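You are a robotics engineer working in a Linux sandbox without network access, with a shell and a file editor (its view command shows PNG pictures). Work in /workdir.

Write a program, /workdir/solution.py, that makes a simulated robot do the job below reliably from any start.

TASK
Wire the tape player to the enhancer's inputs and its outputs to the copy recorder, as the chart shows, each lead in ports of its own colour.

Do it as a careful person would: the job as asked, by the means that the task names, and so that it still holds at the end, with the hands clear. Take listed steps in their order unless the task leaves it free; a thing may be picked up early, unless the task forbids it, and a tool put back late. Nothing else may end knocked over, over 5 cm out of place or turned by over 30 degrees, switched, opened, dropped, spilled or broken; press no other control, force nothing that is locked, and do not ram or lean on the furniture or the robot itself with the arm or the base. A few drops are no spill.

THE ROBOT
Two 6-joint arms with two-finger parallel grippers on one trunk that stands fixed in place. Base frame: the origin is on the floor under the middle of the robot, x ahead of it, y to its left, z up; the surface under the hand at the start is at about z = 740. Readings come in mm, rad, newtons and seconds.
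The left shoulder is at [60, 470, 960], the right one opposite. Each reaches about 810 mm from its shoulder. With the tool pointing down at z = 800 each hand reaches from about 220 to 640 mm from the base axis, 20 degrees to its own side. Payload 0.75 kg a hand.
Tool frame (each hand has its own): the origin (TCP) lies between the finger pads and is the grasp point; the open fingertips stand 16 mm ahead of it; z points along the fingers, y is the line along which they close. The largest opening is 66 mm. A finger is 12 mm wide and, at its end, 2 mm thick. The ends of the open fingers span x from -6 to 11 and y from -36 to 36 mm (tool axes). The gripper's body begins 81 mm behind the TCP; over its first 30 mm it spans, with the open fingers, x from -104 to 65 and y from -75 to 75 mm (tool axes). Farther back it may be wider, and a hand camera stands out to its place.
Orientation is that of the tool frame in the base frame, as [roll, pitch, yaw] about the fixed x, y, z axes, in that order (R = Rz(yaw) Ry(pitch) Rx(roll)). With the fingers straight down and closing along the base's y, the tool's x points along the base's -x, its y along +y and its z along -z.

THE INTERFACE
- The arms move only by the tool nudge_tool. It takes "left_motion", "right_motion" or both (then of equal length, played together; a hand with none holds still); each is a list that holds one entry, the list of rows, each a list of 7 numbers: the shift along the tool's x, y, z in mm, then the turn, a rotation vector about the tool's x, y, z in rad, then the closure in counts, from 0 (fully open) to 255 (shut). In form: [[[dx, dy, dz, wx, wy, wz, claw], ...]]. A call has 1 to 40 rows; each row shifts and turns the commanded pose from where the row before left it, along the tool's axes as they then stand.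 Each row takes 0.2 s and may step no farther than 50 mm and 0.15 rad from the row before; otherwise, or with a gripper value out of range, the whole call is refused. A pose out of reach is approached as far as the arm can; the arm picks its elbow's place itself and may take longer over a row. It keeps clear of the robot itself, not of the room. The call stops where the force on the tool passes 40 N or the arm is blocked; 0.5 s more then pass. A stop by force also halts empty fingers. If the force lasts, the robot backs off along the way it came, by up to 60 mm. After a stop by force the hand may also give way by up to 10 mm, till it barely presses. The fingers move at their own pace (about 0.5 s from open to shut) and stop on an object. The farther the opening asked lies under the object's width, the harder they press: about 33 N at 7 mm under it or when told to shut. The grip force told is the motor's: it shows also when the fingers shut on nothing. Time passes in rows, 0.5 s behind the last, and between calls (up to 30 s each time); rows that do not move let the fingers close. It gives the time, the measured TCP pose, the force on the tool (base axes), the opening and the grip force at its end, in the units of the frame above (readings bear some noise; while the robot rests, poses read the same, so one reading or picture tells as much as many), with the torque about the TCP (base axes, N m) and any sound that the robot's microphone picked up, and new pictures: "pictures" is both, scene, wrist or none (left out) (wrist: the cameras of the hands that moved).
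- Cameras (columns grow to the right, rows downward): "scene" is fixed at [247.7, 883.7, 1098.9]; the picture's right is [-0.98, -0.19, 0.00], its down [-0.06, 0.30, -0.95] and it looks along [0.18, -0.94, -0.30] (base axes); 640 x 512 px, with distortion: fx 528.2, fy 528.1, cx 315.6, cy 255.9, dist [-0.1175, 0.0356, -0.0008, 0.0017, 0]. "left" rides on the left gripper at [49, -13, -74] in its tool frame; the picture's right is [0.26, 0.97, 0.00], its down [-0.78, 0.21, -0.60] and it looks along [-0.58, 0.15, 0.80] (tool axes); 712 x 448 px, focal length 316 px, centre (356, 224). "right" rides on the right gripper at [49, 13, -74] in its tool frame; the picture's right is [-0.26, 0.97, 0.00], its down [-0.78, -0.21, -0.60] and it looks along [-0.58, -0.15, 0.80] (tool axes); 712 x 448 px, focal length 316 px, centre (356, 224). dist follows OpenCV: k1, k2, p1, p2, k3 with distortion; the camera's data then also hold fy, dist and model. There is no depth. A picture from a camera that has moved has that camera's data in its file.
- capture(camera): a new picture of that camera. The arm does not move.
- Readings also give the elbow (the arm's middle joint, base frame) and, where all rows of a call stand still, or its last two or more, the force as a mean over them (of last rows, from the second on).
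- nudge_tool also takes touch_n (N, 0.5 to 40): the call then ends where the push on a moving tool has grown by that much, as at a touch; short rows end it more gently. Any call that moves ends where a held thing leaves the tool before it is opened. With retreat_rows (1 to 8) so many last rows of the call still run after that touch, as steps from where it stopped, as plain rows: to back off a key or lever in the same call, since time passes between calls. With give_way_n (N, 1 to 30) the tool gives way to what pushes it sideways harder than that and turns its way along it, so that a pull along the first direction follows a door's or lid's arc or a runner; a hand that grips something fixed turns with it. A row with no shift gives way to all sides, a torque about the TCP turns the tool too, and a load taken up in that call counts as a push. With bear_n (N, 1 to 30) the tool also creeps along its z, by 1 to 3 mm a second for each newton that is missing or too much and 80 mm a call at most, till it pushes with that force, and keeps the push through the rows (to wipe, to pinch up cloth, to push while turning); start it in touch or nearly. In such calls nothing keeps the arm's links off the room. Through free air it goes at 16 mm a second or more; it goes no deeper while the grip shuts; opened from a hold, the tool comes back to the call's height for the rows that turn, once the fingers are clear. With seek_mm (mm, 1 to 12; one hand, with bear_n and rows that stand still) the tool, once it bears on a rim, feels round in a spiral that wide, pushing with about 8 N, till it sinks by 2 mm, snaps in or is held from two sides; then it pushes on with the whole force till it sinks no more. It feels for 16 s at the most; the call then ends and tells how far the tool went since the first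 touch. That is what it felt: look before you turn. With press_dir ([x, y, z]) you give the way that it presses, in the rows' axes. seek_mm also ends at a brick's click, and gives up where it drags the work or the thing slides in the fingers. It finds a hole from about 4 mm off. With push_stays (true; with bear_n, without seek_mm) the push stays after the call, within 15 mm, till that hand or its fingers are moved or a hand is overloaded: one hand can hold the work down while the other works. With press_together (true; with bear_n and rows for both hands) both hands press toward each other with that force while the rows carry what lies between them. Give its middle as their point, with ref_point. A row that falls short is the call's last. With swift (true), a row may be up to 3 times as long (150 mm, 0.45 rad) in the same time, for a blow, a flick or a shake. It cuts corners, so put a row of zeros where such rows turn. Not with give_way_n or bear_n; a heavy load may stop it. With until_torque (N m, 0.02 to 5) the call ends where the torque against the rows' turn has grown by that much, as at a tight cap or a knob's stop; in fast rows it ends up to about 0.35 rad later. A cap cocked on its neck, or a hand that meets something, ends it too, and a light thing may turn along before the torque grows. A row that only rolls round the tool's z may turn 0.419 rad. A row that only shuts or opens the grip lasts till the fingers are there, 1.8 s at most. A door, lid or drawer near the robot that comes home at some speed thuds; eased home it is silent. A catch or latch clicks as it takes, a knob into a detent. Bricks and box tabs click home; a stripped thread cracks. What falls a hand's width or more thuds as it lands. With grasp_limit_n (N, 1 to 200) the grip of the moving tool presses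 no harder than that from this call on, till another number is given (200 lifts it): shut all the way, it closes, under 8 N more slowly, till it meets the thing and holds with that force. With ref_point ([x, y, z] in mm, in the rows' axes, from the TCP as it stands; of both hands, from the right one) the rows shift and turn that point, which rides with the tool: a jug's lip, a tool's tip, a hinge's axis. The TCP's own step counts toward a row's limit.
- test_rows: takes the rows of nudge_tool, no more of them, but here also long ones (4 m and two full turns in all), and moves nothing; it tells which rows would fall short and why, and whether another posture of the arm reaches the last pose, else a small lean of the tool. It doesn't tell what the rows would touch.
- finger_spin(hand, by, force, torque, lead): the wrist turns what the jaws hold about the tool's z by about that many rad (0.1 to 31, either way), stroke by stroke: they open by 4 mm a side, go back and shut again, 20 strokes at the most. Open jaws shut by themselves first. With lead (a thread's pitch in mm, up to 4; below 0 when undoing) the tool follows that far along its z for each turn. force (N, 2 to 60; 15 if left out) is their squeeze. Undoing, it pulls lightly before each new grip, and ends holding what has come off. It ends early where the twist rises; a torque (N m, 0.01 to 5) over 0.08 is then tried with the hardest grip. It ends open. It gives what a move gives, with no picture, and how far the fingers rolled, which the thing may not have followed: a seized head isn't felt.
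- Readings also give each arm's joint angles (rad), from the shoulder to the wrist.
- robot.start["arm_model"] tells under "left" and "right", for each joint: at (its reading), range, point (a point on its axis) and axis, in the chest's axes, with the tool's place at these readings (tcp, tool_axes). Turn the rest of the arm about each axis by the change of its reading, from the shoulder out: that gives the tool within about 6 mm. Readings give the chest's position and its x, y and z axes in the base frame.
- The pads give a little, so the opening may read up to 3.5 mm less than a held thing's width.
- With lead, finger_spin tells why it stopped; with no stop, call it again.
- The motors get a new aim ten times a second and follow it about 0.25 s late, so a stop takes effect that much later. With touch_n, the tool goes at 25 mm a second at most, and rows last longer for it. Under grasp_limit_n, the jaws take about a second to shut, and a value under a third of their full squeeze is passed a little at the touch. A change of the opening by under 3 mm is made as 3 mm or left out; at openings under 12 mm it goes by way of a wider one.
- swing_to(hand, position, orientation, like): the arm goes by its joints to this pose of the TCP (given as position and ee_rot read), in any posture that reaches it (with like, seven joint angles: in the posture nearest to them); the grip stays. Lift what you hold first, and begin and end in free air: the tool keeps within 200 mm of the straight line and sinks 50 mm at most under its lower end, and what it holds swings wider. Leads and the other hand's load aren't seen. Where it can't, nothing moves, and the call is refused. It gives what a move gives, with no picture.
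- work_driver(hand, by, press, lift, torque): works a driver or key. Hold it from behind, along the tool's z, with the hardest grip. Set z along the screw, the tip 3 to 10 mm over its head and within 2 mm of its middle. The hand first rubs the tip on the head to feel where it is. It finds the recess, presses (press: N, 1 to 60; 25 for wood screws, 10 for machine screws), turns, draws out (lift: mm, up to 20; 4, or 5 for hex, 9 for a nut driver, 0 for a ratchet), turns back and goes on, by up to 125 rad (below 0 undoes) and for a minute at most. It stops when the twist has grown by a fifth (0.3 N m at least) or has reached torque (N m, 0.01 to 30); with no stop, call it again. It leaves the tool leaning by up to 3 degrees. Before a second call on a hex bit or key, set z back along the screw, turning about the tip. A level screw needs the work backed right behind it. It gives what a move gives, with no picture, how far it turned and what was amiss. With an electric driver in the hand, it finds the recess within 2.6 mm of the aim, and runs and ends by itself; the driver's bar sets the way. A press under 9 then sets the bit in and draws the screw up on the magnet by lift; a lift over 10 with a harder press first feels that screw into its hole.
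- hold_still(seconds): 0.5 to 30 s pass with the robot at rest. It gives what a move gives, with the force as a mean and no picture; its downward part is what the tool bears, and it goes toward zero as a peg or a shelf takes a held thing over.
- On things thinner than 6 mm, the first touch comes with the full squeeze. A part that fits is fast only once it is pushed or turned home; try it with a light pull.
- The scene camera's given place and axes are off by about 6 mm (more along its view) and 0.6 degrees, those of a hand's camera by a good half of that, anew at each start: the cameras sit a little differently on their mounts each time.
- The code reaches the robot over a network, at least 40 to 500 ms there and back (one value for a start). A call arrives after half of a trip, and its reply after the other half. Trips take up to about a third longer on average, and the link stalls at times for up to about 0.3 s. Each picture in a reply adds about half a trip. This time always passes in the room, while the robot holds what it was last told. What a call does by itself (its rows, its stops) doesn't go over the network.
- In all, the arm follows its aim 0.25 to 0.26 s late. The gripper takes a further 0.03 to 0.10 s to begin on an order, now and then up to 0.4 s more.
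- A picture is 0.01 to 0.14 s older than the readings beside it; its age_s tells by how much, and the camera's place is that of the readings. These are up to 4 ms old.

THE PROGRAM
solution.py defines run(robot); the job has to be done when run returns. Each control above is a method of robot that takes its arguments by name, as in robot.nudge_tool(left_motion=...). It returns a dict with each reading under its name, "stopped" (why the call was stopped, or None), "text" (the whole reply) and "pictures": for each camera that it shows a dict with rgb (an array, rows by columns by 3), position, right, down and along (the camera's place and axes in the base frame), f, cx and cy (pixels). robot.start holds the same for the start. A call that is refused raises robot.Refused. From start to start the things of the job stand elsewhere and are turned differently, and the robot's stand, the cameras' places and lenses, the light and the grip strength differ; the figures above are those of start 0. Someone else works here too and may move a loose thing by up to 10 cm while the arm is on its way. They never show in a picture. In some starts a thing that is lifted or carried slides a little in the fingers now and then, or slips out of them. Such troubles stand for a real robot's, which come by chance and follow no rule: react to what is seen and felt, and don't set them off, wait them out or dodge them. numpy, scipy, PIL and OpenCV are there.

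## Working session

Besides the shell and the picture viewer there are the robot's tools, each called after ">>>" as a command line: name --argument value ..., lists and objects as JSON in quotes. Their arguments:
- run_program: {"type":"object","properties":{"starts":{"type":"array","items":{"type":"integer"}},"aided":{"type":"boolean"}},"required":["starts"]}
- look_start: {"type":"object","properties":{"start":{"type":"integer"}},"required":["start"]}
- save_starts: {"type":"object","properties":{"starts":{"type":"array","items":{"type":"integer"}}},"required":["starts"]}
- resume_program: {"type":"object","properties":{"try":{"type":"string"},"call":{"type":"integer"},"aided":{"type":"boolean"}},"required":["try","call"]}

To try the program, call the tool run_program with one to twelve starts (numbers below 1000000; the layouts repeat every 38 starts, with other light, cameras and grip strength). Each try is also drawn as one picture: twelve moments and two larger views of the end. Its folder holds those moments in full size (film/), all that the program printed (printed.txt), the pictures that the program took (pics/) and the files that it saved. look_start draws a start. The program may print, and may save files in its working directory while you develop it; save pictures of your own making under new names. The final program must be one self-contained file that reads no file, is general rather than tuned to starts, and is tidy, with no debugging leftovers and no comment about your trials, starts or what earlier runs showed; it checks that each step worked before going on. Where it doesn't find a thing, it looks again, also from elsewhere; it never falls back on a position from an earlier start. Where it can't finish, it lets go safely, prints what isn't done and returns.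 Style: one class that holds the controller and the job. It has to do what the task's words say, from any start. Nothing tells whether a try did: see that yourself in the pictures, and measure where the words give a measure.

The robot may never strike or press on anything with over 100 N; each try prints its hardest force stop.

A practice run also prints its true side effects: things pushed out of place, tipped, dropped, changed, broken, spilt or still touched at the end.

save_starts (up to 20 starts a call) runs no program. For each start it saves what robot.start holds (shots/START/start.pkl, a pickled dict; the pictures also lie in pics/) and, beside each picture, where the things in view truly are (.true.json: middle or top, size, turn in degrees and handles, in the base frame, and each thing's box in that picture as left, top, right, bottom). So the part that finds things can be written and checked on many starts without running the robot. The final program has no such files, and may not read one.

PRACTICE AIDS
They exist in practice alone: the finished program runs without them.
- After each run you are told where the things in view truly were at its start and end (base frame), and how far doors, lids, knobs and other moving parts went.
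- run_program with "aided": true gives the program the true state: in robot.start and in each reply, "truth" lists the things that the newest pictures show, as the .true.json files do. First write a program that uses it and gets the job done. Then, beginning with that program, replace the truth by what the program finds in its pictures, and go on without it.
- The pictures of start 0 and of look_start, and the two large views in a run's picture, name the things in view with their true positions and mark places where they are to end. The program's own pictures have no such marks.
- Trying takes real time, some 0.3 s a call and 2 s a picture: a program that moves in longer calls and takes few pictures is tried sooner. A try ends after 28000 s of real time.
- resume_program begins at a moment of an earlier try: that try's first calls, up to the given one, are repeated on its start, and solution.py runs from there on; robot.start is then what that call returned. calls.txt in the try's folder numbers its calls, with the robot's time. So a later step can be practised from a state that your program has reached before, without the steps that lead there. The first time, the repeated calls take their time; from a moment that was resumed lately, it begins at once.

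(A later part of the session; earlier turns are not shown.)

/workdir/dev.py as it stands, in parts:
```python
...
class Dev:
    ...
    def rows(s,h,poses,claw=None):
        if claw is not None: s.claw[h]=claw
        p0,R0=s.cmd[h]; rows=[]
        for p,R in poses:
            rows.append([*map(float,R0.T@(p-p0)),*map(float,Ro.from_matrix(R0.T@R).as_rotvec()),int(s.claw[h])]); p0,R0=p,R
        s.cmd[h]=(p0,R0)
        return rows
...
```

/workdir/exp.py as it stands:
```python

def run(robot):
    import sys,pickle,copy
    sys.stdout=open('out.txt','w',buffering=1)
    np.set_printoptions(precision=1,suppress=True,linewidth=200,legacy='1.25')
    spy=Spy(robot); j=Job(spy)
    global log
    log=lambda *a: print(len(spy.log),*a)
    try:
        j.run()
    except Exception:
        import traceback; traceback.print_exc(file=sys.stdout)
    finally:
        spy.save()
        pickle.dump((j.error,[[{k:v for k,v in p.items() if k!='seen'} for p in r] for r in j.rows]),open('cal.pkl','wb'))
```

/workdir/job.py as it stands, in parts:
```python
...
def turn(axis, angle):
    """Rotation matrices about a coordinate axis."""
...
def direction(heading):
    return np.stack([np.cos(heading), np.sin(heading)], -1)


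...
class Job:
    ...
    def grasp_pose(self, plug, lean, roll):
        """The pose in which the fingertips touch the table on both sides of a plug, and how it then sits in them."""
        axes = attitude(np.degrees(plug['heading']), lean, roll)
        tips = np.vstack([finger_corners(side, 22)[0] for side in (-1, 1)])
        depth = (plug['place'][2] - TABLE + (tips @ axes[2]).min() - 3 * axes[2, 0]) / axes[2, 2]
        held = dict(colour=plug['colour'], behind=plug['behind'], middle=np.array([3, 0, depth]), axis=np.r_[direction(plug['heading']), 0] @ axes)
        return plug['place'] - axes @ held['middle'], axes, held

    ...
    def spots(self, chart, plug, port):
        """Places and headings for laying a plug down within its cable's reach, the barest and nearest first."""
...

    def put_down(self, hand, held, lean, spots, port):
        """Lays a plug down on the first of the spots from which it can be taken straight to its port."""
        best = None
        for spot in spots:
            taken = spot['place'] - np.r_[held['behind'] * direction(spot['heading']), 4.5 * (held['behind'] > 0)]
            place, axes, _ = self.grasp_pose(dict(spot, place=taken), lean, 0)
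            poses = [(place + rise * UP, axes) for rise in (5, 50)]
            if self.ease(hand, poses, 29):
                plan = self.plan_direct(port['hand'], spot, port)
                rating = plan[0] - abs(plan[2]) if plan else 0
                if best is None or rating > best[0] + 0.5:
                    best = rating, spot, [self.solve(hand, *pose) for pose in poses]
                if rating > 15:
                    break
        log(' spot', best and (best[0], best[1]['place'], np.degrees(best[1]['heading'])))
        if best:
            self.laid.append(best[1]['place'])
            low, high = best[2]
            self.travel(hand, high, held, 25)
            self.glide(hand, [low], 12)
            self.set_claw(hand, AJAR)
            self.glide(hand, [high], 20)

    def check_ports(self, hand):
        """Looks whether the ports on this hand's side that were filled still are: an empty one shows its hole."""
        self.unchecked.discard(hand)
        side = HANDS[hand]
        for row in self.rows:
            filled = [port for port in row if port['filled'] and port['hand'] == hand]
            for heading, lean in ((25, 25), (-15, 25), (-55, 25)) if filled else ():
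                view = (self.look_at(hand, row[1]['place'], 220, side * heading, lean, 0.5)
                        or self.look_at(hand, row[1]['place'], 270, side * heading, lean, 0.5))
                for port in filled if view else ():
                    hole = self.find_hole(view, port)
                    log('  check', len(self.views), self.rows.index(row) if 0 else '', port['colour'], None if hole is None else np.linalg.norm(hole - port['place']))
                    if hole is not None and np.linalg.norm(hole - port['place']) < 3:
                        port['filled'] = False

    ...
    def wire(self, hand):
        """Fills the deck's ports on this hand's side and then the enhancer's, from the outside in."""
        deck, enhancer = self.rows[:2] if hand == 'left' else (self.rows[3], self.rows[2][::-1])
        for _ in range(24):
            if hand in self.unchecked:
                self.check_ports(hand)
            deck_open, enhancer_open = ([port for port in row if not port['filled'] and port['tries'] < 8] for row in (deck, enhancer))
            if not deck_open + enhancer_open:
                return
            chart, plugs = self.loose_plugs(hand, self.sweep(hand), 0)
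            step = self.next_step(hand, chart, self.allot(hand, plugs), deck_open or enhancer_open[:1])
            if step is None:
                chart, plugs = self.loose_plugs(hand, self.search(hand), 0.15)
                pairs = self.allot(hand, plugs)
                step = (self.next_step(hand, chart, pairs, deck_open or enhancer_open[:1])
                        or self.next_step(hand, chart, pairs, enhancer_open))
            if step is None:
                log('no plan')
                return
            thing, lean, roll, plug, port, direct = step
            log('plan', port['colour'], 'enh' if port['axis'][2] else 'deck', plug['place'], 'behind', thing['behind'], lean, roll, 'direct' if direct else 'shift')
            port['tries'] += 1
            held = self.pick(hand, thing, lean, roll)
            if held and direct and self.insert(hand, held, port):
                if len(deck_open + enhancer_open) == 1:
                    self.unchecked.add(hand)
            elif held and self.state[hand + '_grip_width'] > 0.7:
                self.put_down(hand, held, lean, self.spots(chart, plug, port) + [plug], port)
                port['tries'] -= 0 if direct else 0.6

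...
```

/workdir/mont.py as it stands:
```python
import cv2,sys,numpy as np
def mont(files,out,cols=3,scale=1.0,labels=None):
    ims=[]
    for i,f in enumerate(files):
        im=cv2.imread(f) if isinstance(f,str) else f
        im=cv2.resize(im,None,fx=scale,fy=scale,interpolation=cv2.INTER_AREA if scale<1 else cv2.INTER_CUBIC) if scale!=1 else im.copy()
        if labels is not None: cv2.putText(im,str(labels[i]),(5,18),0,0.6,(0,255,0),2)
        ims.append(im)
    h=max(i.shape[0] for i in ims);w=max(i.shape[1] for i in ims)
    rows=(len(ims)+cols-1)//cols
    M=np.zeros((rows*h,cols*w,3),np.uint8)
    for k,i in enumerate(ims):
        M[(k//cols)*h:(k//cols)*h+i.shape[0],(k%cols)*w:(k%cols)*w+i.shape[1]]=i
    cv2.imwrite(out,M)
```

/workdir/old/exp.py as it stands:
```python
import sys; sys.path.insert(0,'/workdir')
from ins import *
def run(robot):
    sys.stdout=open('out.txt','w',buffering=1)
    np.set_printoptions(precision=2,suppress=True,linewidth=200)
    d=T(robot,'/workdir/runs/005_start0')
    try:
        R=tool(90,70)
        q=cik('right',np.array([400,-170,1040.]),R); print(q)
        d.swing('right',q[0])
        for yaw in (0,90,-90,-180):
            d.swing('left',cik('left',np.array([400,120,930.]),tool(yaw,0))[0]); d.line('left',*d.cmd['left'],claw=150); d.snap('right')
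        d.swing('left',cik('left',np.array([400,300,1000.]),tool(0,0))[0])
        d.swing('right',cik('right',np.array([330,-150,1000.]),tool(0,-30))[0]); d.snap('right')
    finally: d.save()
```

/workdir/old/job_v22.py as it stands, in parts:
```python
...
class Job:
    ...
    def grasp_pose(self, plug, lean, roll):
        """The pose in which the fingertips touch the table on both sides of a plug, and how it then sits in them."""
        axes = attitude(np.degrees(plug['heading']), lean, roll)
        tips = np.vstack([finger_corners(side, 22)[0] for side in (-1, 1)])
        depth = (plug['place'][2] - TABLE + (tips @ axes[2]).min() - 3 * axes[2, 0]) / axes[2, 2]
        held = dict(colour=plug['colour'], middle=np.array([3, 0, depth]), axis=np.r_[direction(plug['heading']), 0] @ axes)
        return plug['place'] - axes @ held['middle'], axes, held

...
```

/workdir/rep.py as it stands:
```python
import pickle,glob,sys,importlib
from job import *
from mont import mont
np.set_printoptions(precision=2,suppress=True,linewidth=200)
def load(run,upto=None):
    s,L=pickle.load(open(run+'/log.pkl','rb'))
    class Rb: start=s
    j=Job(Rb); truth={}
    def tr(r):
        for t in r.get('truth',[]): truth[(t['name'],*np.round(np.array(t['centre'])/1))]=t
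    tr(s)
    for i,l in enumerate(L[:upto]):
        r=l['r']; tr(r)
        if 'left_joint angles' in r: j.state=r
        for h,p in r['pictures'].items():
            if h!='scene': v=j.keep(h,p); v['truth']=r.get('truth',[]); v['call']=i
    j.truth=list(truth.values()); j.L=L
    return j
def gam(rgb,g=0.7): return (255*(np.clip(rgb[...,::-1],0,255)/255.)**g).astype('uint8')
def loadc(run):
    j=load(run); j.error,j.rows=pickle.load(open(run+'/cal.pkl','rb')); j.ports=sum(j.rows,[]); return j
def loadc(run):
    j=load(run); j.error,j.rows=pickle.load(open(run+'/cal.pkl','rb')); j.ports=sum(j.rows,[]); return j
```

View /workdir/v/a.png

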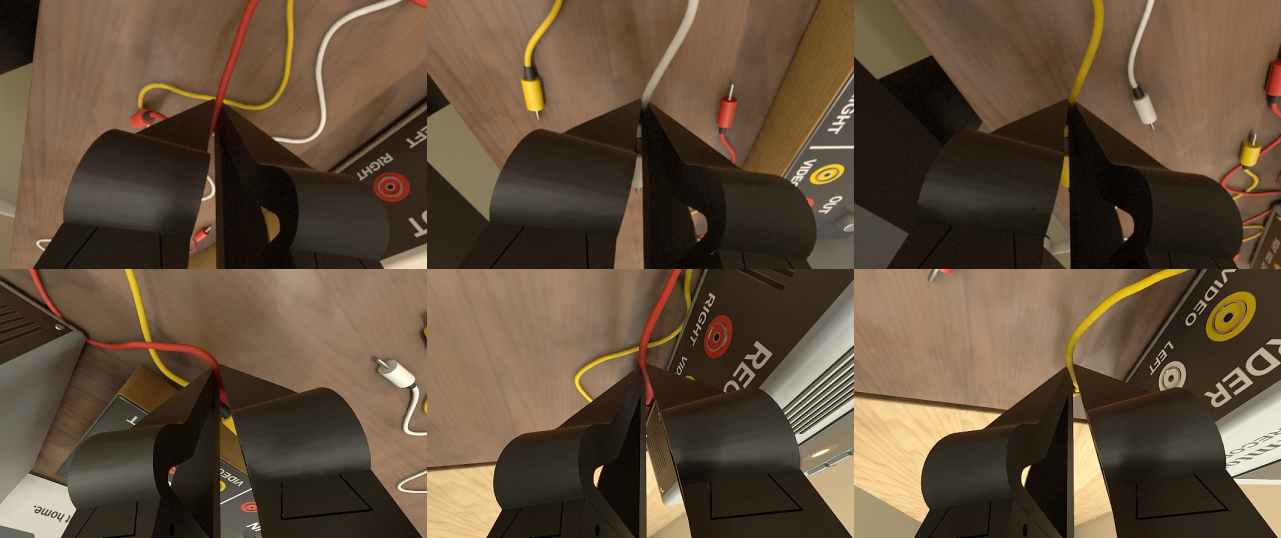

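```bash
cd /workdir && python3 - <<'E'
s=open('job.py').read()
def rep(a,b):
    global s
    assert s.count(a)==1,(a,s.count(a))
    s=s.replace(a,b)
rep('''    def put_down(self, hand, held, lean, spots, port):''','''    def put_down(self, hand, held, thing, lean, plug, port, chart):''')
rep('''        for spot in spots:
            taken = spot['place'] - np.r_[held['behind'] * direction(spot['heading']), 4.5 * (held['behind'] > 0)]
            place, axes, _ = self.grasp_pose(dict(spot, place=taken), lean, 0)
''','''        for spot in self.spots(chart, plug, port) + [plug]:
            swerve = spot['heading'] - plug['heading']
            place, axes, _ = self.grasp_pose(dict(thing, place=spot['place'] + turn(2, swerve) @ (thing['place'] - plug['place']),
                                                  heading=thing['heading'] + swerve), lean, 0)
''')
rep("self.put_down(hand, held, lean, self.spots(chart, plug, port) + [plug], port)","self.put_down(hand, held, thing, lean, plug, port, chart)")
rep("held = dict(colour=plug['colour'], behind=plug['behind'], middle","held = dict(colour=plug['colour'], middle")
rep("self.rows.index(row) if 0 else '', ","")
open('job.py','w').write(s)
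E
cat job.py harness.py exp.py > solution.py
```

```text
(no output)
```

>>> run_program --starts '[45,38,39,40,41,42,43,44,46,48,50,54]' --aided true

```text
start 45: the program ran to its end; ended at 1503 s after 756 calls; force stops 0; side effects: none; picture: runs/024_start45/film.png
truly, at the start (base frame, mm): red lead middle [341.0, 278.0, 747.0]; red plug middle [392.0, 445.0, 746.0], turned 144.0 degrees; red plug middle [269.0, 119.0, 747.0], turned -156.0 degrees; yellow lead middle [325.0, 168.0, 742.0]; yellow plug middle [354.0, 338.0, 746.0], turned 77.0 degrees; yellow plug middle [281.0, -2.0, 746.0], turned 157.0 degrees; white lead middle [386.0, 151.0, 742.0]; white plug middle [389.0, 324.0, 746.0], turned 145.0 degrees; white plug middle [366.0, -23.0, 746.0], turned 167.0 degrees; white lead middle [270.0, -257.0, 742.0]; white plug middle [269.0, -82.0, 746.0], turned 9.0 degrees; white plug middle [257.0, -430.0, 746.0], turned 10.0 degrees; red lead middle [458.0, -201.0, 743.0]; red plug middle [447.0, -25.0, 746.0], turned 12.0 degrees; red plug middle [457.0, -378.0, 747.0], turned -134.0 degrees; yellow lead middle [442.0, -283.0, 743.0]
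truly, at the end (base frame, mm): red lead middle [476.0, 93.0, 812.0]; red plug middle [524.0, -5.0, 801.0], turned 174.0 degrees; yellow lead middle [465.0, 164.0, 806.0]; yellow plug middle [465.0, 298.0, 790.0], turned 96.0 degrees; yellow plug middle [526.0, 40.0, 801.0], turned -173.0 degrees; white lead middle [482.0, 158.0, 817.0]; white plug middle [528.0, 84.0, 801.0], turned 178.0 degrees; white lead middle [472.0, -270.0, 805.0]; white plug middle [517.0, -155.0, 801.0], turned 5.0 degrees; white plug middle [480.0, -390.0, 790.0], turned 92.0 degrees; red lead middle [468.0, -198.0, 796.0]; red plug middle [520.0, -110.0, 801.0], turned 4.0 degrees; red plug middle [477.0, -300.0, 790.0], turned 93.0 degrees; yellow lead middle [469.0, -207.0, 800.0]; yellow plug middle [521.0, -65.0, 801.0], turned 174.0 degrees; yellow plug middle [478.0, -345.0, 790.0], turned 92.0 degrees

start 38: the program ran to its end; ended at 1145 s after 682 calls; force stops 0; side effects: none; picture: runs/024_start38/film.png
truly, at the start (base frame, mm): red lead middle [351.0, 226.0, 742.0]; red plug middle [351.0, 399.0, 746.0], turned 165.0 degrees; red plug middle [337.0, 52.0, 746.0], turned 166.0 degrees; yellow lead middle [467.0, 239.0, 743.0]; yellow plug middle [503.0, 405.0, 746.0], turned 169.0 degrees; yellow plug middle [416.0, 72.0, 746.0], turned 177.0 degrees; white lead middle [462.0, 213.0, 743.0]; white plug middle [431.0, 380.0, 746.0], turned -1.0 degrees; white plug middle [495.0, 39.0, 746.0], turned -177.0 degrees; white lead middle [324.0, -284.0, 742.0]; white plug middle [321.0, -110.0, 746.0], turned 11.0 degrees; white plug middle [314.0, -458.0, 746.0], turned 11.0 degrees; red lead middle [390.0, -225.0, 743.0]; red plug middle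 [399.0, -50.0, 746.0], turned 7.0 degrees; red plug middle [367.0, -397.0, 746.0], turned -7.0 degrees; yellow lead middle [463.0, -177.0, 742.0]
truly, at the end (base frame, mm): red lead middle [521.0, 99.0, 810.0]; red plug middle [561.0, -15.0, 801.0], turned 176.0 degrees; yellow lead middle [520.0, 167.0, 807.0]; yellow plug middle [537.0, 305.0, 790.0], turned 90.0 degrees; yellow plug middle [561.0, 30.0, 801.0], turned 179.0 degrees; white lead middle [535.0, 159.0, 816.0]; white plug middle [562.0, 75.0, 801.0], turned 177.0 degrees; white lead middle [503.0, -273.0, 801.0]; white plug middle [560.0, -165.0, 801.0], turned -8.0 degrees; white plug middle [514.0, -388.0, 790.0], turned 88.0 degrees; red lead middle [514.0, -210.0, 809.0]; red plug middle [560.0, -120.0, 801.0], turned 1.0 degrees; red plug middle [517.0, -298.0, 790.0], turned 89.0 degrees; yellow lead middle [511.0, -204.0, 809.0]; yellow plug middle [561.0, -75.0, 801.0], turned 6.0 degrees; yellow plug middle [515.0, -343.0, 790.0], turned 88.0 degrees

start 39: the program ran to its end; ended at 1943 s after 955 calls; force stops 0; side effects: none; picture: runs/024_start39/film.png
truly, at the start (base frame, mm): red lead middle [335.0, 204.0, 744.0]; red plug middle [324.0, 377.0, 746.0], turned 169.0 degrees; red plug middle [334.0, 29.0, 746.0], turned 134.0 degrees; yellow lead middle [406.0, 146.0, 743.0]; yellow plug middle [379.0, 315.0, 747.0], turned -171.0 degrees; yellow plug middle [421.0, -30.0, 746.0], turned 176.0 degrees; white lead middle [474.0, 170.0, 742.0]; white plug middle [459.0, 343.0, 746.0], turned 161.0 degrees; white plug middle [472.0, -5.0, 746.0], turned 173.0 degrees; white lead middle [347.0, -313.0, 742.0]; white plug middle [335.0, -138.0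, 746.0], turned 13.0 degrees; white plug middle [346.0, -486.0, 746.0], turned 14.0 degrees; red lead middle [400.0, -315.0, 742.0]; red plug middle [376.0, -142.0, 746.0], turned 18.0 degrees; red plug middle [412.0, -489.0, 746.0], turned 18.0 degrees; yellow lead middle [487.0, -335.0, 742.0]
truly, at the end (base frame, mm): red lead middle [426.0, 173.0, 767.0]; red plug middle [530.0, 159.0, 790.0], turned 92.0 degrees; red plug middle [317.0, 53.0, 746.0], turned 149.0 degrees; yellow lead middle [526.0, 102.0, 806.0]; yellow plug middle [523.0, 248.0, 790.0], turned 94.0 degrees; yellow plug middle [572.0, -28.0, 801.0], turned 167.0 degrees; white lead middle [529.0, 117.0, 804.0]; white plug middle [526.0, 204.0, 790.0], turned 95.0 degrees; white plug middle [565.0, 16.0, 801.0], turned 174.0 degrees; white lead middle [531.0, -324.0, 803.0]; white plug middle [602.0, -221.0, 801.0], turned -20.0 degrees; white plug middle [529.0, -439.0, 790.0], turned 89.0 degrees; red lead middle [534.0, -263.0, 809.0]; red plug middle [595.0, -177.0, 801.0], turned -13.0 degrees; red plug middle [531.0, -350.0, 790.0], turned 89.0 degrees; yellow lead middle [528.0, -261.0, 810.0]

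start 40: the program ran to its end; ended at 1784 s after 945 calls; force stops 1, the hardest at 44 N; side effects: none; picture: runs/024_start40/film.png
truly, at the start (base frame, mm): red lead middle [286.0, 350.0, 742.0]; red plug middle [276.0, 523.0, 746.0], turned 168.0 degrees; red plug middle [282.0, 175.0, 746.0], turned 169.0 degrees; yellow lead middle [408.0, 286.0, 744.0]; yellow plug middle [357.0, 451.0, 746.0], turned -167.0 degrees; yellow plug middle [443.0, 114.0, 746.0], turned 178.0 degrees; white lead middle [470.0, 356.0, 743.0]; white plug middle [464.0, 528.0, 746.0], turned 158.0 degrees; white plug middle [459.0, 180.0, 746.0], turned 172.0 degrees; white lead middle [302.0, -145.0, 742.0]; white plug middle [286.0, 29.0, 746.0], turned 15.0 degrees; white plug middle [303.0, -319.0, 746.0], turned 15.0 degrees; red lead middle [342.0, -89.0, 745.0]; red plug middle [239.0, 74.0, 746.0], turned 27.0 degrees; red plug middle [351.0, -255.0, 746.0], turned 21.0 degrees; yellow lead middle [372.0, -95.0, 742.0]
truly, at the end (base frame, mm): red lead middle [485.0, 201.0, 819.0]; red plug middle [478.0, 313.0, 790.0], turned 91.0 degrees; red plug middle [549.0, 94.0, 801.0], turned 176.0 degrees; yellow lead middle [486.0, 273.0, 805.0]; yellow plug middle [475.0, 403.0, 790.0], turned 92.0 degrees; yellow plug middle [548.0, 139.0, 801.0], turned -71.0 degrees; white lead middle [491.0, 275.0, 795.0]; white plug middle [477.0, 358.0, 790.0], turned 91.0 degrees; white plug middle [546.0, 184.0, 801.0], turned -173.0 degrees; white lead middle [460.0, -171.0, 783.0]; white plug middle [554.0, -56.0, 801.0], turned 10.0 degrees; white plug middle [456.0, -292.0, 790.0], turned 93.0 degrees; red lead middle [505.0, -55.0, 781.0];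 red plug middle [537.0, -65.0, 801.0], turned -117.0 degrees; red plug middle [553.0, -11.0, 801.0], turned -177.0 degrees; yellow lead middle [373.0, -189.0, 760.0]

start 41: the program ran to its end; ended at 919 s after 548 calls; force stops 0; side effects: none; picture: runs/024_start41/film.png
truly, at the start (base frame, mm): red lead middle [301.0, 164.0, 742.0]; red plug middle [294.0, 337.0, 746.0], turned 167.0 degrees; red plug middle [293.0, -11.0, 746.0], turned 168.0 degrees; yellow lead middle [407.0, 105.0, 742.0]; yellow plug middle [409.0, 278.0, 746.0], turned 161.0 degrees; yellow plug middle [389.0, -69.0, 746.0], turned 166.0 degrees; white lead middle [490.0, 145.0, 742.0]; white plug middle [497.0, 326.0, 746.0], turned 154.0 degrees; white plug middle [467.0, -21.0, 746.0], turned 169.0 degrees; white lead middle [355.0, -269.0, 744.0]; white plug middle [357.0, -93.0, 746.0], turned 168.0 degrees; white plug middle [324.0, -437.0, 746.0], turned 169.0 degrees; red lead middle [350.0, -267.0, 743.0]; red plug middle [314.0, -87.0, 746.0], turned 19.0 degrees; red plug middle [404.0, -440.0, 746.0], turned 36.0 degrees; yellow lead middle [428.0, -302.0, 742.0]
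truly, at the end (base frame, mm): red lead middle [516.0, 48.0, 806.0]; red plug middle [548.0, -64.0, 801.0], turned 155.0 degrees; yellow lead middle [511.0, 117.0, 809.0]; yellow plug middle [537.0, 255.0, 790.0], turned 89.0 degrees; yellow plug middle [545.0, -19.0, 801.0], turned 179.0 degrees; white lead middle [524.0, 100.0, 806.0]; white plug middle [542.0, 25.0, 801.0], turned 171.0 degrees; white lead middle [503.0, -315.0, 805.0]; white plug middle [560.0, -214.0, 801.0], turned -20.0 degrees; white plug middle [537.0, -435.0, 790.0], turned 95.0 degrees; red lead middle [518.0, -258.0, 812.0]; red plug middle [556.0, -169.0, 801.0], turned 0.0 degrees; red plug middle [537.0, -345.0, 790.0], turned 91.0 degrees; yellow lead middle [513.0, -269.0, 809.0]; yellow plug middle [553.0, -124.0, 801.0], turned -8.0 degrees; yellow plug middle [537.0, -390.0, 790.0], turned 91.0 degrees

start 42: the program ran to its end; ended at 949 s after 566 calls; force stops 0; side effects: none; picture: runs/024_start42/film.png
truly, at the start (base frame, mm): red lead middle [244.0, 311.0, 742.0]; red plug middle [256.0, 484.0, 746.0], turned 161.0 degrees; red plug middle [217.0, 138.0, 746.0], turned 162.0 degrees; yellow lead middle [307.0, 254.0, 742.0]; yellow plug middle [316.0, 427.0, 746.0], turned 159.0 degrees; yellow plug middle [282.0, 80.0, 746.0], turned 164.0 degrees; white lead middle [416.0, 305.0, 742.0]; white plug middle [416.0, 478.0, 746.0], turned 159.0 degrees; white plug middle [398.0, 131.0, 746.0], turned 169.0 degrees; white lead middle [213.0, -218.0, 742.0]; white plug middle [209.0, -41.0, 746.0], turned 115.0 degrees; white plug middle [203.0, -396.0, 746.0], turned 11.0 degrees; red lead middle [281.0, -167.0, 743.0]; red plug middle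 [284.0, 6.0, 746.0], turned 13.0 degrees; red plug middle [250.0, -336.0, 746.0], turned -11.0 degrees; yellow lead middle [369.0, -191.0, 742.0]
truly, at the end (base frame, mm): red lead middle [430.0, 150.0, 814.0]; red plug middle [430.0, 262.0, 790.0], turned 86.0 degrees; red plug middle [483.0, 40.0, 801.0], turned 171.0 degrees; yellow lead middle [430.0, 222.0, 803.0]; yellow plug middle [434.0, 352.0, 790.0], turned 87.0 degrees; yellow plug middle [483.0, 85.0, 801.0], turned -174.0 degrees; white lead middle [441.0, 204.0, 807.0]; white plug middle [432.0, 307.0, 790.0], turned 87.0 degrees; white plug middle [483.0, 130.0, 801.0], turned 180.0 degrees; white lead middle [420.0, -216.0, 803.0]; white plug middle [483.0, -110.0, 801.0], turned -5.0 degrees; white plug middle [428.0, -326.0, 790.0], turned 92.0 degrees; red lead middle [427.0, -148.0, 813.0]; red plug middle [483.0, -65.0, 801.0], turned -1.0 degrees; red plug middle [426.0, -236.0, 790.0], turned 93.0 degrees; yellow lead middle [422.0, -149.0, 810.0]

start 43: the program ran to its end; ended at 1469 s after 813 calls; force stops 0; side effects: none; picture: runs/024_start43/film.png
truly, at the start (base frame, mm): red lead middle [237.0, 218.0, 742.0]; red plug middle [260.0, 45.0, 746.0], turned 175.0 degrees; yellow lead middle [246.0, 187.0, 743.0]; yellow plug middle [189.0, 20.0, 746.0], turned 47.0 degrees; white lead middle [344.0, 275.0, 742.0]; white plug middle [369.0, 101.0, 746.0], turned -178.0 degrees; white lead middle [224.0, -207.0, 742.0]; white plug middle [232.0, -32.0, 746.0], turned 9.0 degrees; white plug middle [204.0, -379.0, 746.0], turned 8.0 degrees; red lead middle [304.0, -141.0, 742.0]; red plug middle [319.0, 33.0, 746.0], turned 6.0 degrees; red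 plug middle [275.0, -313.0, 746.0], turned 2.0 degrees; yellow lead middle [389.0, -206.0, 742.0]; yellow plug middle [363.0, -33.0, 746.0], turned 21.0 degrees; yellow plug middle [404.0, -378.0, 746.0], turned 16.0 degrees; tape player middle [541.0, 319.0, 792.0], turned -84.0 degrees
truly, at the end (base frame, mm): red lead middle [414.0, 145.0, 814.0]; red plug middle [456.0, 31.0, 801.0], turned 172.0 degrees; yellow lead middle [409.0, 211.0, 804.0]; yellow plug middle [456.0, 76.0, 801.0], turned -171.0 degrees; white lead middle [420.0, 206.0, 805.0]; white plug middle [456.0, 121.0, 801.0], turned -179.0 degrees; white lead middle [403.0, -222.0, 798.0]; white plug middle [455.0, -119.0, 801.0], turned 11.0 degrees; white plug middle [422.0, -333.0, 790.0], turned 89.0 degrees; red lead middle [417.0, -160.0, 808.0]; red plug middle [455.0, -74.0, 801.0], turned 0.0 degrees; red plug middle [425.0, -243.0, 790.0], turned 90.0 degrees; yellow lead middle [412.0, -157.0, 808.0]; yellow plug middle [456.0, -29.0, 801.0], turned 6.0 degrees; yellow plug middle [424.0, -288.0, 790.0], turned 89.0 degrees; copy recorder middle [545.0, -291.0, 792.0], turned -92.0 degrees

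start 44: the program ran to its end; ended at 889 s after 541 calls; force stops 0; side effects: none; picture: runs/024_start44/film.png
truly, at the start (base frame, mm): red lead middle [241.0, 237.0, 742.0]; red plug middle [226.0, 410.0, 746.0], turned 170.0 degrees; red plug middle [243.0, 62.0, 746.0], turned 171.0 degrees; yellow lead middle [337.0, 306.0, 742.0]; yellow plug middle [339.0, 479.0, 746.0], turned 161.0 degrees; yellow plug middle [320.0, 132.0, 746.0], turned 166.0 degrees; white lead middle [397.0, 266.0, 742.0]; white plug middle [400.0, 439.0, 746.0], turned 158.0 degrees; white plug middle [377.0, 92.0, 746.0], turned 168.0 degrees; white lead middle [268.0, -205.0, 744.0]; white plug middle [271.0, -36.0, 746.0], turned -6.0 degrees; white plug middle [271.0, -376.0, 746.0], turned 7.0 degrees; red lead middle [324.0, -139.0, 743.0]; red plug middle [313.0, 29.0, 746.0], turned 26.0 degrees; red plug middle [333.0, -303.0, 747.0], turned 9.0 degrees; yellow lead middle [406.0, -163.0, 742.0]
truly, at the end (base frame, mm): red lead middle [475.0, 204.0, 811.0]; red plug middle [487.0, 315.0, 790.0], turned 89.0 degrees; red plug middle [512.0, 96.0, 801.0], turned 177.0 degrees; yellow lead middle [471.0, 272.0, 805.0]; yellow plug middle [487.0, 405.0, 790.0], turned 90.0 degrees; yellow plug middle [518.0, 141.0, 801.0], turned -173.0 degrees; white lead middle [487.0, 265.0, 813.0]; white plug middle [487.0, 360.0, 790.0], turned 90.0 degrees; white plug middle [524.0, 185.0, 801.0], turned -164.0 degrees; white lead middle [458.0, -165.0, 809.0]; white plug middle [493.0, -53.0, 801.0], turned 5.0 degrees; white plug middle [487.0, -285.0, 790.0], turned 90.0 degrees; red lead middle [468.0, -102.0, 810.0]; red plug middle [499.0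, -8.0, 801.0], turned -7.0 degrees; red plug middle [487.0, -195.0, 790.0], turned 91.0 degrees; yellow lead middle [465.0, -102.0, 807.0]

start 46: the program ran to its end; ended at 991 s after 502 calls; force stops 0; side effects: none; picture: runs/024_start46/film.png
truly, at the start (base frame, mm): red lead middle [263.0, 95.0, 742.0]; red plug middle [285.0, 267.0, 746.0], turned 157.0 degrees; red plug middle [227.0, -76.0, 746.0], turned 158.0 degrees; yellow lead middle [324.0, 158.0, 744.0]; yellow plug middle [338.0, 331.0, 746.0], turned 156.0 degrees; yellow plug middle [296.0, -14.0, 746.0], turned -6.0 degrees; white lead middle [463.0, 134.0, 742.0]; white plug middle [465.0, 310.0, 746.0], turned 109.0 degrees; white plug middle [461.0, -38.0, 746.0], turned 172.0 degrees; white lead middle [337.0, -171.0, 744.0]; white plug middle [369.0, 2.0, 746.0], turned -1.0 degrees; white plug middle [290.0, -339.0, 746.0], turned -14.0 degrees; red lead middle [312.0, -264.0, 743.0]; red plug middle [296.0, -91.0, 747.0], turned -1.0 degrees; red plug middle [315.0, -437.0, 746.0], turned 20.0 degrees; yellow lead middle [403.0, -269.0, 742.0]
truly, at the end (base frame, mm): red lead middle [480.0, 103.0, 813.0]; red plug middle [487.0, 215.0, 790.0], turned 89.0 degrees; red plug middle [527.0, -5.0, 801.0], turned -176.0 degrees; yellow lead middle [477.0, 169.0, 805.0]; yellow plug middle [487.0, 305.0, 790.0], turned 89.0 degrees; yellow plug middle [528.0, 40.0, 801.0], turned 171.0 degrees; white lead middle [485.0, 164.0, 806.0]; white plug middle [487.0, 260.0, 790.0], turned 90.0 degrees; white plug middle [528.0, 84.0, 801.0], turned 178.0 degrees; white lead middle [465.0, -266.0, 802.0]; white plug middle [526.0, -156.0, 801.0], turned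 -10.0 degrees; white plug middle [474.0, -384.0, 790.0], turned 89.0 degrees; red lead middle [476.0, -203.0, 810.0]; red plug middle [527.0, -111.0, 801.0], turned 5.0 degrees; red plug middle [477.0, -295.0, 790.0], turned 89.0 degrees; yellow lead middle [472.0, -200.0, 806.0]

start 48: the program ran to its end; ended at 1481 s after 908 calls; force stops 0; side effects: none; picture: runs/024_start48/film.png
truly, at the start (base frame, mm): red lead middle [258.0, 114.0, 742.0]; red plug middle [241.0, 287.0, 746.0], turned 170.0 degrees; red plug middle [261.0, -61.0, 746.0], turned 172.0 degrees; yellow lead middle [370.0, 137.0, 743.0]; yellow plug middle [360.0, 305.0, 746.0], turned 161.0 degrees; yellow plug middle [371.0, -32.0, 746.0], turned -177.0 degrees; white lead middle [417.0, 69.0, 743.0]; white plug middle [407.0, 248.0, 747.0], turned -179.0 degrees; white plug middle [422.0, -110.0, 746.0], turned 173.0 degrees; white lead middle [274.0, -316.0, 742.0]; white plug middle [307.0, -144.0, 746.0], turned -2.0 degrees; white plug middle [229.0, -483.0, 746.0], turned -1.0 degrees; red lead middle [356.0, -314.0, 742.0]; red plug middle [364.0, -139.0, 746.0], turned 11.0 degrees; red plug middle [338.0, -486.0, 746.0], turned 8.0 degrees; yellow lead middle [443.0, -375.0, 742.0]
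truly, at the end (base frame, mm): red lead middle [468.0, -5.0, 809.0]; red plug middle [482.0, 110.0, 790.0], turned 88.0 degrees; red plug middle [507.0, -119.0, 801.0], turned 143.0 degrees; yellow lead middle [463.0, 63.0, 807.0]; yellow plug middle [484.0, 200.0, 790.0], turned 87.0 degrees; yellow plug middle [503.0, -74.0, 801.0], turned 154.0 degrees; white lead middle [475.0, 54.0, 810.0]; white plug middle [483.0, 155.0, 790.0], turned 88.0 degrees; white plug middle [499.0, -29.0, 801.0], turned 177.0 degrees; white lead middle [471.0, -374.0, 811.0]; white plug middle [520.0, -269.0, 801.0], turned -21.0 degrees; white plug middle [486.0, -485.0, 790.0], turned 91.0 degrees; red lead middle [476.0, -310.0, 810.0]; red plug middle [516.0, -224.0, 801.0], turned -18.0 degrees; red plug middle [487.0, -395.0, 790.0], turned 91.0 degrees; yellow lead middle [469.0, -309.0, 806.0]

start 50: the program ran to its end; ended at 1796 s after 920 calls; force stops 0; side effects: none; picture: runs/024_start50/film.png
truly, at the start (base frame, mm): red lead middle [315.0, 158.0, 742.0]; red plug middle [321.0, 332.0, 746.0], turned 163.0 degrees; red plug middle [295.0, -15.0, 746.0], turned 164.0 degrees; yellow lead middle [420.0, 182.0, 742.0]; yellow plug middle [403.0, 354.0, 746.0], turned 167.0 degrees; yellow plug middle [422.0, 6.0, 746.0], turned 172.0 degrees; white lead middle [529.0, 176.0, 742.0]; white plug middle [524.0, 349.0, 746.0], turned 161.0 degrees; white plug middle [517.0, 1.0, 746.0], turned 171.0 degrees; white lead middle [353.0, -218.0, 742.0]; white plug middle [379.0, -46.0, 746.0], turned 1.0 degrees; white plug middle [314.0, -387.0, 746.0], turned 1.0 degrees; red lead middle [430.0, -295.0, 742.0]; red plug middle [418.0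, -121.0, 746.0], turned 14.0 degrees; red plug middle [428.0, -469.0, 746.0], turned 14.0 degrees; yellow lead middle [506.0, -312.0, 742.0]
truly, at the end (base frame, mm): red lead middle [421.0, 88.0, 754.0]; red plug middle [414.0, -58.0, 746.0], turned -168.0 degrees; yellow lead middle [540.0, 121.0, 802.0]; yellow plug middle [537.0, 255.0, 790.0], turned 90.0 degrees; white plug middle [537.0, 210.0, 790.0], turned 89.0 degrees; white lead middle [530.0, -304.0, 803.0]; white plug middle [602.0, -204.0, 801.0], turned -5.0 degrees; white plug middle [529.0, -420.0, 790.0], turned 87.0 degrees; red lead middle [538.0, -249.0, 807.0]; red plug middle [603.0, -159.0, 801.0], turned -15.0 degrees; red plug middle [533.0, -331.0, 790.0], turned 88.0 degrees; yellow lead middle [535.0, -238.0, 806.0]; yellow plug middle [604.0, -114.0, 801.0], turned -1.0 degrees; yellow plug middle [531.0, -375.0, 790.0], turned 87.0 degrees; copy recorder middle [652.0, -381.0, 792.0], turned -93.0 degrees

start 54: the program ran to its end; ended at 974 s after 585 calls; force stops 0; side effects: none; picture: runs/024_start54/film.png
truly, at the start (base frame, mm): red lead middle [263.0, 70.0, 742.0]; red plug middle [284.0, 242.0, 746.0], turned 157.0 degrees; red plug middle [227.0, -101.0, 746.0], turned 159.0 degrees; yellow lead middle [380.0, 156.0, 743.0]; yellow plug middle [396.0, 328.0, 746.0], turned 154.0 degrees; yellow plug middle [348.0, -16.0, 746.0], turned 172.0 degrees; white lead middle [425.0, 77.0, 743.0]; white plug middle [448.0, 246.0, 747.0], turned 173.0 degrees; white plug middle [384.0, -92.0, 746.0], turned 160.0 degrees; white lead middle [265.0, -290.0, 742.0]; white plug middle [273.0, -115.0, 746.0], turned 6.0 degrees; white plug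 middle [243.0, -462.0, 746.0], turned 7.0 degrees; red lead middle [355.0, -285.0, 742.0]; red plug middle [333.0, -111.0, 746.0], turned 17.0 degrees; red plug middle [363.0, -458.0, 746.0], turned 17.0 degrees; yellow lead middle [448.0, -368.0, 742.0]
truly, at the end (base frame, mm): red lead middle [467.0, -4.0, 815.0]; red plug middle [470.0, 111.0, 790.0], turned -88.0 degrees; red plug middle [516.0, -115.0, 801.0], turned 142.0 degrees; yellow lead middle [465.0, 66.0, 804.0]; yellow plug middle [469.0, 200.0, 790.0], turned 89.0 degrees; yellow plug middle [519.0, -70.0, 801.0], turned 157.0 degrees; white lead middle [477.0, 56.0, 812.0]; white plug middle [470.0, 156.0, 790.0], turned 90.0 degrees; white plug middle [522.0, -25.0, 801.0], turned 177.0 degrees; white lead middle [467.0, -373.0, 813.0]; white plug middle [505.0, -265.0, 801.0], turned -8.0 degrees; white plug middle [487.0, -485.0, 790.0], turned 91.0 degrees; red lead middle [484.0, -267.0, 820.0]; red plug middle [508.0, -220.0, 801.0], turned -8.0 degrees; red plug middle [487.0, -395.0, 790.0], turned 89.0 degrees; yellow lead middle [455.0, -319.0, 816.0]
```

```bash
cd /workdir && cat > sm.sh <<'E'
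#!/bin/bash
for d in runs/$1_*; do f=$d/out.txt; echo "$(basename $d) $(grep filled $f | cut -d' ' -f3- | tr -d ' ,') direct $(grep -c 'direct$' $f) shift $(grep -c 'behind 0 .*shift$' $f) cable $(grep ' plan ' $f | grep -vc 'behind 0') pushes $(grep -c ' push ' $f) snaps $(grep -c 'heard: snap' $f) noplan $(grep -c 'no plan' $f) $(grep -c Traceback $f) $(grep ' ! ' $f | cut -c1-70 | tr -s ' ' | tr '\n' ' ')"; done
E
chmod +x sm.sh; ./sm.sh 024
```

```text
024_start38 [111111111111] direct 12 shift 3 cable 0 pushes 25 snaps 12 noplan 0 0 
024_start39 [111110111111] direct 11 shift 23 cable 0 pushes 18 snaps 11 noplan 0 0 
024_start40 [111111011111] direct 12 shift 7 cable 14 pushes 16 snaps 11 noplan 0 0 744 ! ['heard: pop'] 822 ! ['stopped in row 5 (right hand): the force on the tool passe 
024_start41 [111111111111] direct 12 shift 1 cable 0 pushes 19 snaps 12 noplan 0 0 
024_start42 [111111111111] direct 13 shift 4 cable 0 pushes 14 snaps 12 noplan 0 0 
024_start43 [111111111111] direct 13 shift 9 cable 0 pushes 25 snaps 12 noplan 0 0 
024_start44 [111111111111] direct 13 shift 1 cable 0 pushes 15 snaps 12 noplan 0 0 
024_start45 [111111111111] direct 13 shift 7 cable 1 pushes 22 snaps 12 noplan 1 0 
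024_start46 [111111111111] direct 12 shift 2 cable 0 pushes 13 snaps 12 noplan 0 0 
024_start48 [111111111111] direct 13 shift 6 cable 0 pushes 33 snaps 12 noplan 0 0 
024_start50 [111110111111] direct 11 shift 24 cable 0 pushes 14 snaps 11 noplan 0 0 
024_start54 [111111111111] direct 12 shift 4 cable 0 pushes 17 snaps 12 noplan 0 0 
```

```bash
cd /workdir && grep -E "surveyed| plan |spot" runs/024_start39/out.txt | sed -n '1p;14,22p' | cut -c1-170;  grep -E "surveyed| plan |spot" runs/024_start50/out.txt | sed -n '1p;14,20p' | cut -c1-170; grep -E "surveyed| plan |spot| ! |plugs|check|filled" runs/024_start40/out.txt | sed -n '1p;26,200p' | cut -c1-230 | head -90
```

```text
54 surveyed 26 [532.8 202.8 790. ] [574.9 -75.  790.1] [ 536.6 -397.   789.9] 0.4865177705575075
315  spot (0, array([342.8,  32.8, 746.5]), -90.0)
325 plan red enh [338.6  35.7 746.5] behind 0 10 0 shift
334  spot (0, array([312.8,  47.8, 746.5]), -90.0)
344 plan red enh [312.8  52.  746.5] behind 0 10 0 shift
354  spot (0, array([342.8,  32.8, 746.5]), -90.0)
364 plan red enh [340.   35.3 746.5] behind 0 10 0 shift
373  spot (0, array([312.8,  47.8, 746.5]), -90.0)
383 plan red enh [313.4  53.3 746.5] behind 0 10 0 shift
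392  spot (0, array([342.8,  32.8, 746.5]), -90.0)
50 surveyed 24 [549.6 218.9 790. ] [611.5 -44.5 789.9] [ 552.2 -368.7  790. ] 0.44490501889927214
283  spot (0, array([344.6, -41.1, 746.5]), -90.0)
293 plan red enh [342.3 -43.1 746.5] behind 0 10 0 shift
303  spot (0, array([314.6, -41.1, 746.5]), -90.0)
313 plan red enh [309.6 -43.5 746.5] behind 0 10 0 shift
322  spot (0, array([344.6, -41.1, 746.5]), -90.0)
332 plan red enh [345.  -43.3 746.5] behind 0 10 0 shift
344  spot (0, array([314.6, -41.1, 746.5]), -90.0)
58 surveyed 28 [486.9 362.2 789.5] [551.2  98.3 789.9] [ 488.8 -226.4  790. ] 0.5672441208952033
289 plan white enh [395.6 179.7 746.5] behind 0 37 0 direct
318 plugs 103 y(423,126,234;24,210;0.00) y(334,73,105;81,-146;0.00) w(287,24,96;80,-204;0.10) r(276,163,282;73,248;0.00) w(305,-329,273;81,-225;0.00) r(240,68,118;81,-139;0.00) r(354,-260,280;81,-159;0.00) y(401,-272,277;81,-180;0
318 plan yellow enh [423.5 126.2 746.5] behind 0 37 0 direct
340  spot (15.939532914151009, array([405. , 132.2, 746.5]), -90.0)
350 plugs 109 w(287,23,97;81,-207;0.10) y(404,131,206;65,227;0.00) y(334,71,106;81,-147;0.00) r(275,163,283;73,250;0.00) r(240,66,117;81,-141;0.00) w(305,-334,271;81,-228;0.00) r(355,-264,280;81,-163;0.00) y(402,-275,276;81,-182;0
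350 plan yellow enh [404.2 131.7 746.5] behind 0 32 0 direct
411 plugs 118 w(287,24,96;80,-206;0.10) y(334,72,105;81,-147;0.00) r(276,162,282;73,250;0.00) w(305,-330,270;81,-225;0.00) r(354,-261,281;81,-161;0.00) r(240,66,118;81,-138;0.00) y(401,-273,279;81,-181;0.00)
411 plan red enh [276.1 162.2 746.5] behind 0 42 -7 direct
438   check 122 yellow None
438   check 122 white None
438   check 122 red None
440   check 123 yellow None
440   check 123 white None
440   check 123 red None
442   check 124 yellow None
442   check 124 white None
442   check 124 red None
444   check 125 white None
444   check 125 yellow None
444   check 125 red None
446   check 126 white None
446   check 126 yellow None
446   check 126 red None
448   check 127 white None
448   check 127 yellow None
448   check 127 red None
455 plugs 130 w(308,-314,273;79,216;0.00) y(401,-261,281;81,166;0.00) r(355,-250,289;81,152;0.00) w(286,34,96;79,204;0.00) y(334,77,101;81,149;0.00)
455 plan yellow deck [ 401.9 -261.1  746.5] behind 0 40 0 direct
487 plugs 136 w(308,-314,273;80,216;0.00) w(286,34,95;80,202;0.00) r(355,-249,289;81,152;0.00) y(335,78,101;79,157;0.00)
487 plan red deck [ 355.4 -249.9  746.5] behind 0 40 0 direct
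528 plugs 143 w(308,-315,273;79,216;0.00) w(287,33,94;80,205;0.00) y(334,78,101;80,157;0.00)
528 plan white deck [ 308.9 -315.   746.5] behind 0 40 0 direct
560 plugs 149 w(290,19,97;75,222;0.05) y(334,78,101;79,158;0.00)
560 plan white enh [290.2  19.7 746.5] behind 0 10 0 shift
569  spot (15.264979596577096, array([315. ,  18.6, 746.5]), 90.0)
579 plugs 153 w(313,15,94;75,225;0.00) y(335,78,101;79,157;0.00)
579 plan white enh [314.   15.6 746.5] behind 0 42 0 direct
611 plugs 159 y(363,46,111;81,176;0.00)
625 plugs 166 y(370,42,112;50,183;0.00) w(545,-88,40;55,296;0.03) r(502,-98,56;17,293;0.00) r(458,-134,237;16,115;0.08) w(478,-197,48;28,396;0.06) y(454,-190,229;62,129;0.00)
625 plan red enh [502.2 -98.2 746.5] behind 88 15 -10 shift
642 plugs 170 y(364,47,108;81,179;0.00)
656 plugs 177 y(366,44,108;47,182;0.00) r(482,-187,252;23,112;0.14) r(500,-98,29;18,301;0.00) r(458,-141,237;16,111;0.07)
656 plan red enh [501.  -98.3 746.5] behind 98 0 -10 shift
672  spot (16.135119943753754, array([ 360. , -131.4,  746.5]), 90.0)
682 plugs 181 w(469,-306,5;78,246;0.04) y(358,4,87;81,223;0.00) y(464,-254,0;81,257;0.00) r(451,-202,0;34,239;0.00) w(476,-283,18;76,263;0.02) y(474,-231,7;81,274;0.00) r(460,-180,10;32,289;0.00)
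682 plan yellow enh [ 474.  -231.6  746.5] behind 78 0 0 shift
698 plugs 185 w(469,-308,5;73,249;0.02) y(359,5,87;81,223;0.00) y(465,-256,0;81,259;0.00) r(451,-204,4;33,241;0.00) w(476,-284,18;77,268;0.00)
698 plan yellow enh [ 465.5 -256.3  746.5] behind 58 0 0 shift
714 plugs 189 w(469,-308,5;73,249;0.02) y(358,7,88;81,222;0.00) y(466,-256,0;81,258;0.00) r(452,-204,4;34,238;0.00) w(476,-284,17;77,267;0.00)
714 plan red enh [ 452.9 -204.4  746.5] behind 78 0 0 shift
731 plugs 193 w(469,-307,4;72,244;0.01) y(357,5,88;81,225;0.00) y(465,-256,-1;81,260;0.00) r(450,-205,8;33,240;0.00) y(475,-231,7;81,281;0.00)
731 plan yellow enh [ 475.  -231.7  746.5] behind 108 0 0 shift
739 plugs 197 w(469,-307,4;72,243;0.02) y(358,5,88;81,225;0.00) y(465,-256,0;81,263;0.00) r(450,-205,8;56,181;0.00) w(475,-284,19;75,256;0.01)
739 plan red enh [ 450.7 -205.9  746.5] behind 78 0 0 shift
744     ! ['heard: pop']
752   check 199 white None
754   check 200 white None
756   check 201 red None
756   check 201 yellow None
756   check 201 white None
758   check 202 red 4.640689603927443
758   check 202 yellow None
758   check 202 white None
760   check 203 red None
760   check 203 yellow None
760   check 203 white None
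766 plugs 206 y(466,-243,2;81,252;0.05) y(358,6,89;81,224;0.00) y(476,-221,4;81,278;0.03) w(476,-272,10;74,247;0.00) w(473,-295,8;73,240;0.00)
766 plan yellow enh [ 476.  -221.7  746.5] behind 138 0 0 shift
775  spot (15.71674197904254, array([ 360. , -191.4,  746.5]), 90.0)
785 plugs 210 y(358,-20,88;81,252;0.00) y(465,-244,0;81,289;0.08) y(474,-223,4;67,201;0.06) w(475,-274,9;23,301;0.02) w(473,-296,8;20,285;0.04)
785 plan yellow enh [ 465.5 -244.3  746.5] behind 98 0 0 shift
801 plugs 214 y(466,-243,3;81,292;0.09) y(358,-20,89;81,249;0.00) y(475,-221,2;60,330;0.03) w(477,-272,4;78,255;0.00) w(473,-295,9;76,246;0.00)
801 plan yellow enh [ 475.8 -221.8  746.5] behind 108 0 0 shift
817 plugs 218 y(466,-243,1;81,300;0.06) y(474,-221,4;67,335;0.04) y(358,-22,93;81,252;0.00) w(475,-272,11;75,257;0.00) r(434,-226,343;53,175;0.14) w(473,-295,9;72,243;0.01)
817 plan red enh [ 434.6 -226.3  746.5] behind 0 40 0 shift
822     ! ['stopped in row 5 (right hand): the force on the tool passed its limit at 44 N (the readings are from after the stop); the commanded pose is now the measured one']
828 plugs 222 y(358,-23,93;81,251;0.00) y(473,-222,3;60,326;0.03) y(464,-244,0;81,296;0.05) w(475,-273,12;79,256;0.00) r(435,-226,344;54,177;0.15) w(473,-296,9;76,245;0.00)
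828 plan red enh [ 435.3 -227.   746.5] behind 0 40 0 shift
843  spot (16.55894502426491, array([ 345. , -221.4,  746.5]), 90.0)
853 plugs 226 y(358,-22,93;81,252;0.00) r(345,-246,31;77,213;0.07) y(461,-243,1;81,292;0.09) y(471,-223,1;81,306;0.08) w(476,-273,11;77,262;0.02) w(473,-294,9;71,249;0.07)
853 plan yellow enh [ 471.9 -223.1  746.5] behind 118 0 0 shift
870 plugs 230 y(358,-22,93;81,253;0.00) y(461,-243,1;81,293;0.07) r(346,-247,32;77,216;0.10) y(471,-222,1;81,307;0.05) w(477,-273,5;75,261;0.01)
870 plan yellow enh [ 471.9 -222.3  746.5] behind 118 0 0 shift
887 plugs 234 y(357,-22,93;81,252;0.00) r(346,-247,33;77,216;0.09) y(461,-243,0;81,297;0.12) w(475,-274,10;74,257;0.04) y(470,-223,0;81,306;0.11) w(473,-295,9;72,249;0.08)
887 plan red enh [ 346.  -247.   746.5] behind 0 42 -7 direct
919 plugs 240 y(358,-23,93;81,256;0.00) y(461,-244,1;81,300;0.09) y(471,-223,2;63,191;0.07) w(475,-273,11;75,258;0.02) w(473,-295,8;73,247;0.05)
919 plan yellow enh [ 461.2 -244.1  746.5] behind 88 0 0 shift
933   check 242 yellow None
933   check 242 white None
```

```bash
cd /workdir && python3 - <<'E'
from rep import *
j=loadc('runs/024_start40')
last=None
for i,l in enumerate(j.L):
    for t in l['r'].get('truth',[]):
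        if 'plug' not in t['name'] and 'lead' not in t['name']:
            k=(t['name'],t['centre'],t.get('yaw'))
            if 'rec' in t['name'] and k!=last: print(i+1,k); last=k
print({t['name'] for t in j.truth})
mont([gam(j.views[i]['rgb']) for i in (151,157,163,164,177,179)],'v/a.png',2,0.9)
E
sed -n '/^625 plan/,/^682 plugs/p' runs/024_start40/out.txt | grep -v settle | cut -c1-200
```

```text
{'red plug', 'yellow lead', 'white lead', 'red lead', 'white plug', 'yellow plug'}
625 plan red enh [502.2 -98.2 746.5] behind 88 15 -10 shift
627  near cable 167 4 0.7753387705485024
633   down [1.7 7.1 4.9] [-3.5, 1.7, 13.6] [1.3 6.8 5. ] [0.5, 3.4, 7.7]
634   shut [3.5 2.1 4.5] [2.4, 2.7, 3.9] width 0.0
642 plugs 170 y(364,47,108;81,179;0.00)
656 plugs 177 y(366,44,108;47,182;0.00) r(482,-187,252;23,112;0.14) r(500,-98,29;18,301;0.00) r(458,-141,237;16,111;0.07)
656 plan red enh [501.  -98.3 746.5] behind 98 0 -10 shift
658  near cable 178 0 0.3648821711540222
670   down [-2.6  7.   1.1] [-2.9, 8.4, 17.6] [-2.6  6.9  0.6] [-3.1, 7.7, 15.3]
671   shut [2.1 3.9 1.3] [3.3, 8.8, 13.9] width 2.7
672  spot (16.135119943753754, array([ 360. , -131.4,  746.5]), 90.0)
682 plugs 181 w(469,-306,5;78,246;0.04) y(358,4,87;81,223;0.00) y(464,-254,0;81,257;0.00) r(451,-202,0;34,239;0.00) w(476,-283,18;76,263;0.02) y(474,-231,7;81,274;0.00) r(460,-180,10;32,289;0.00)
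```

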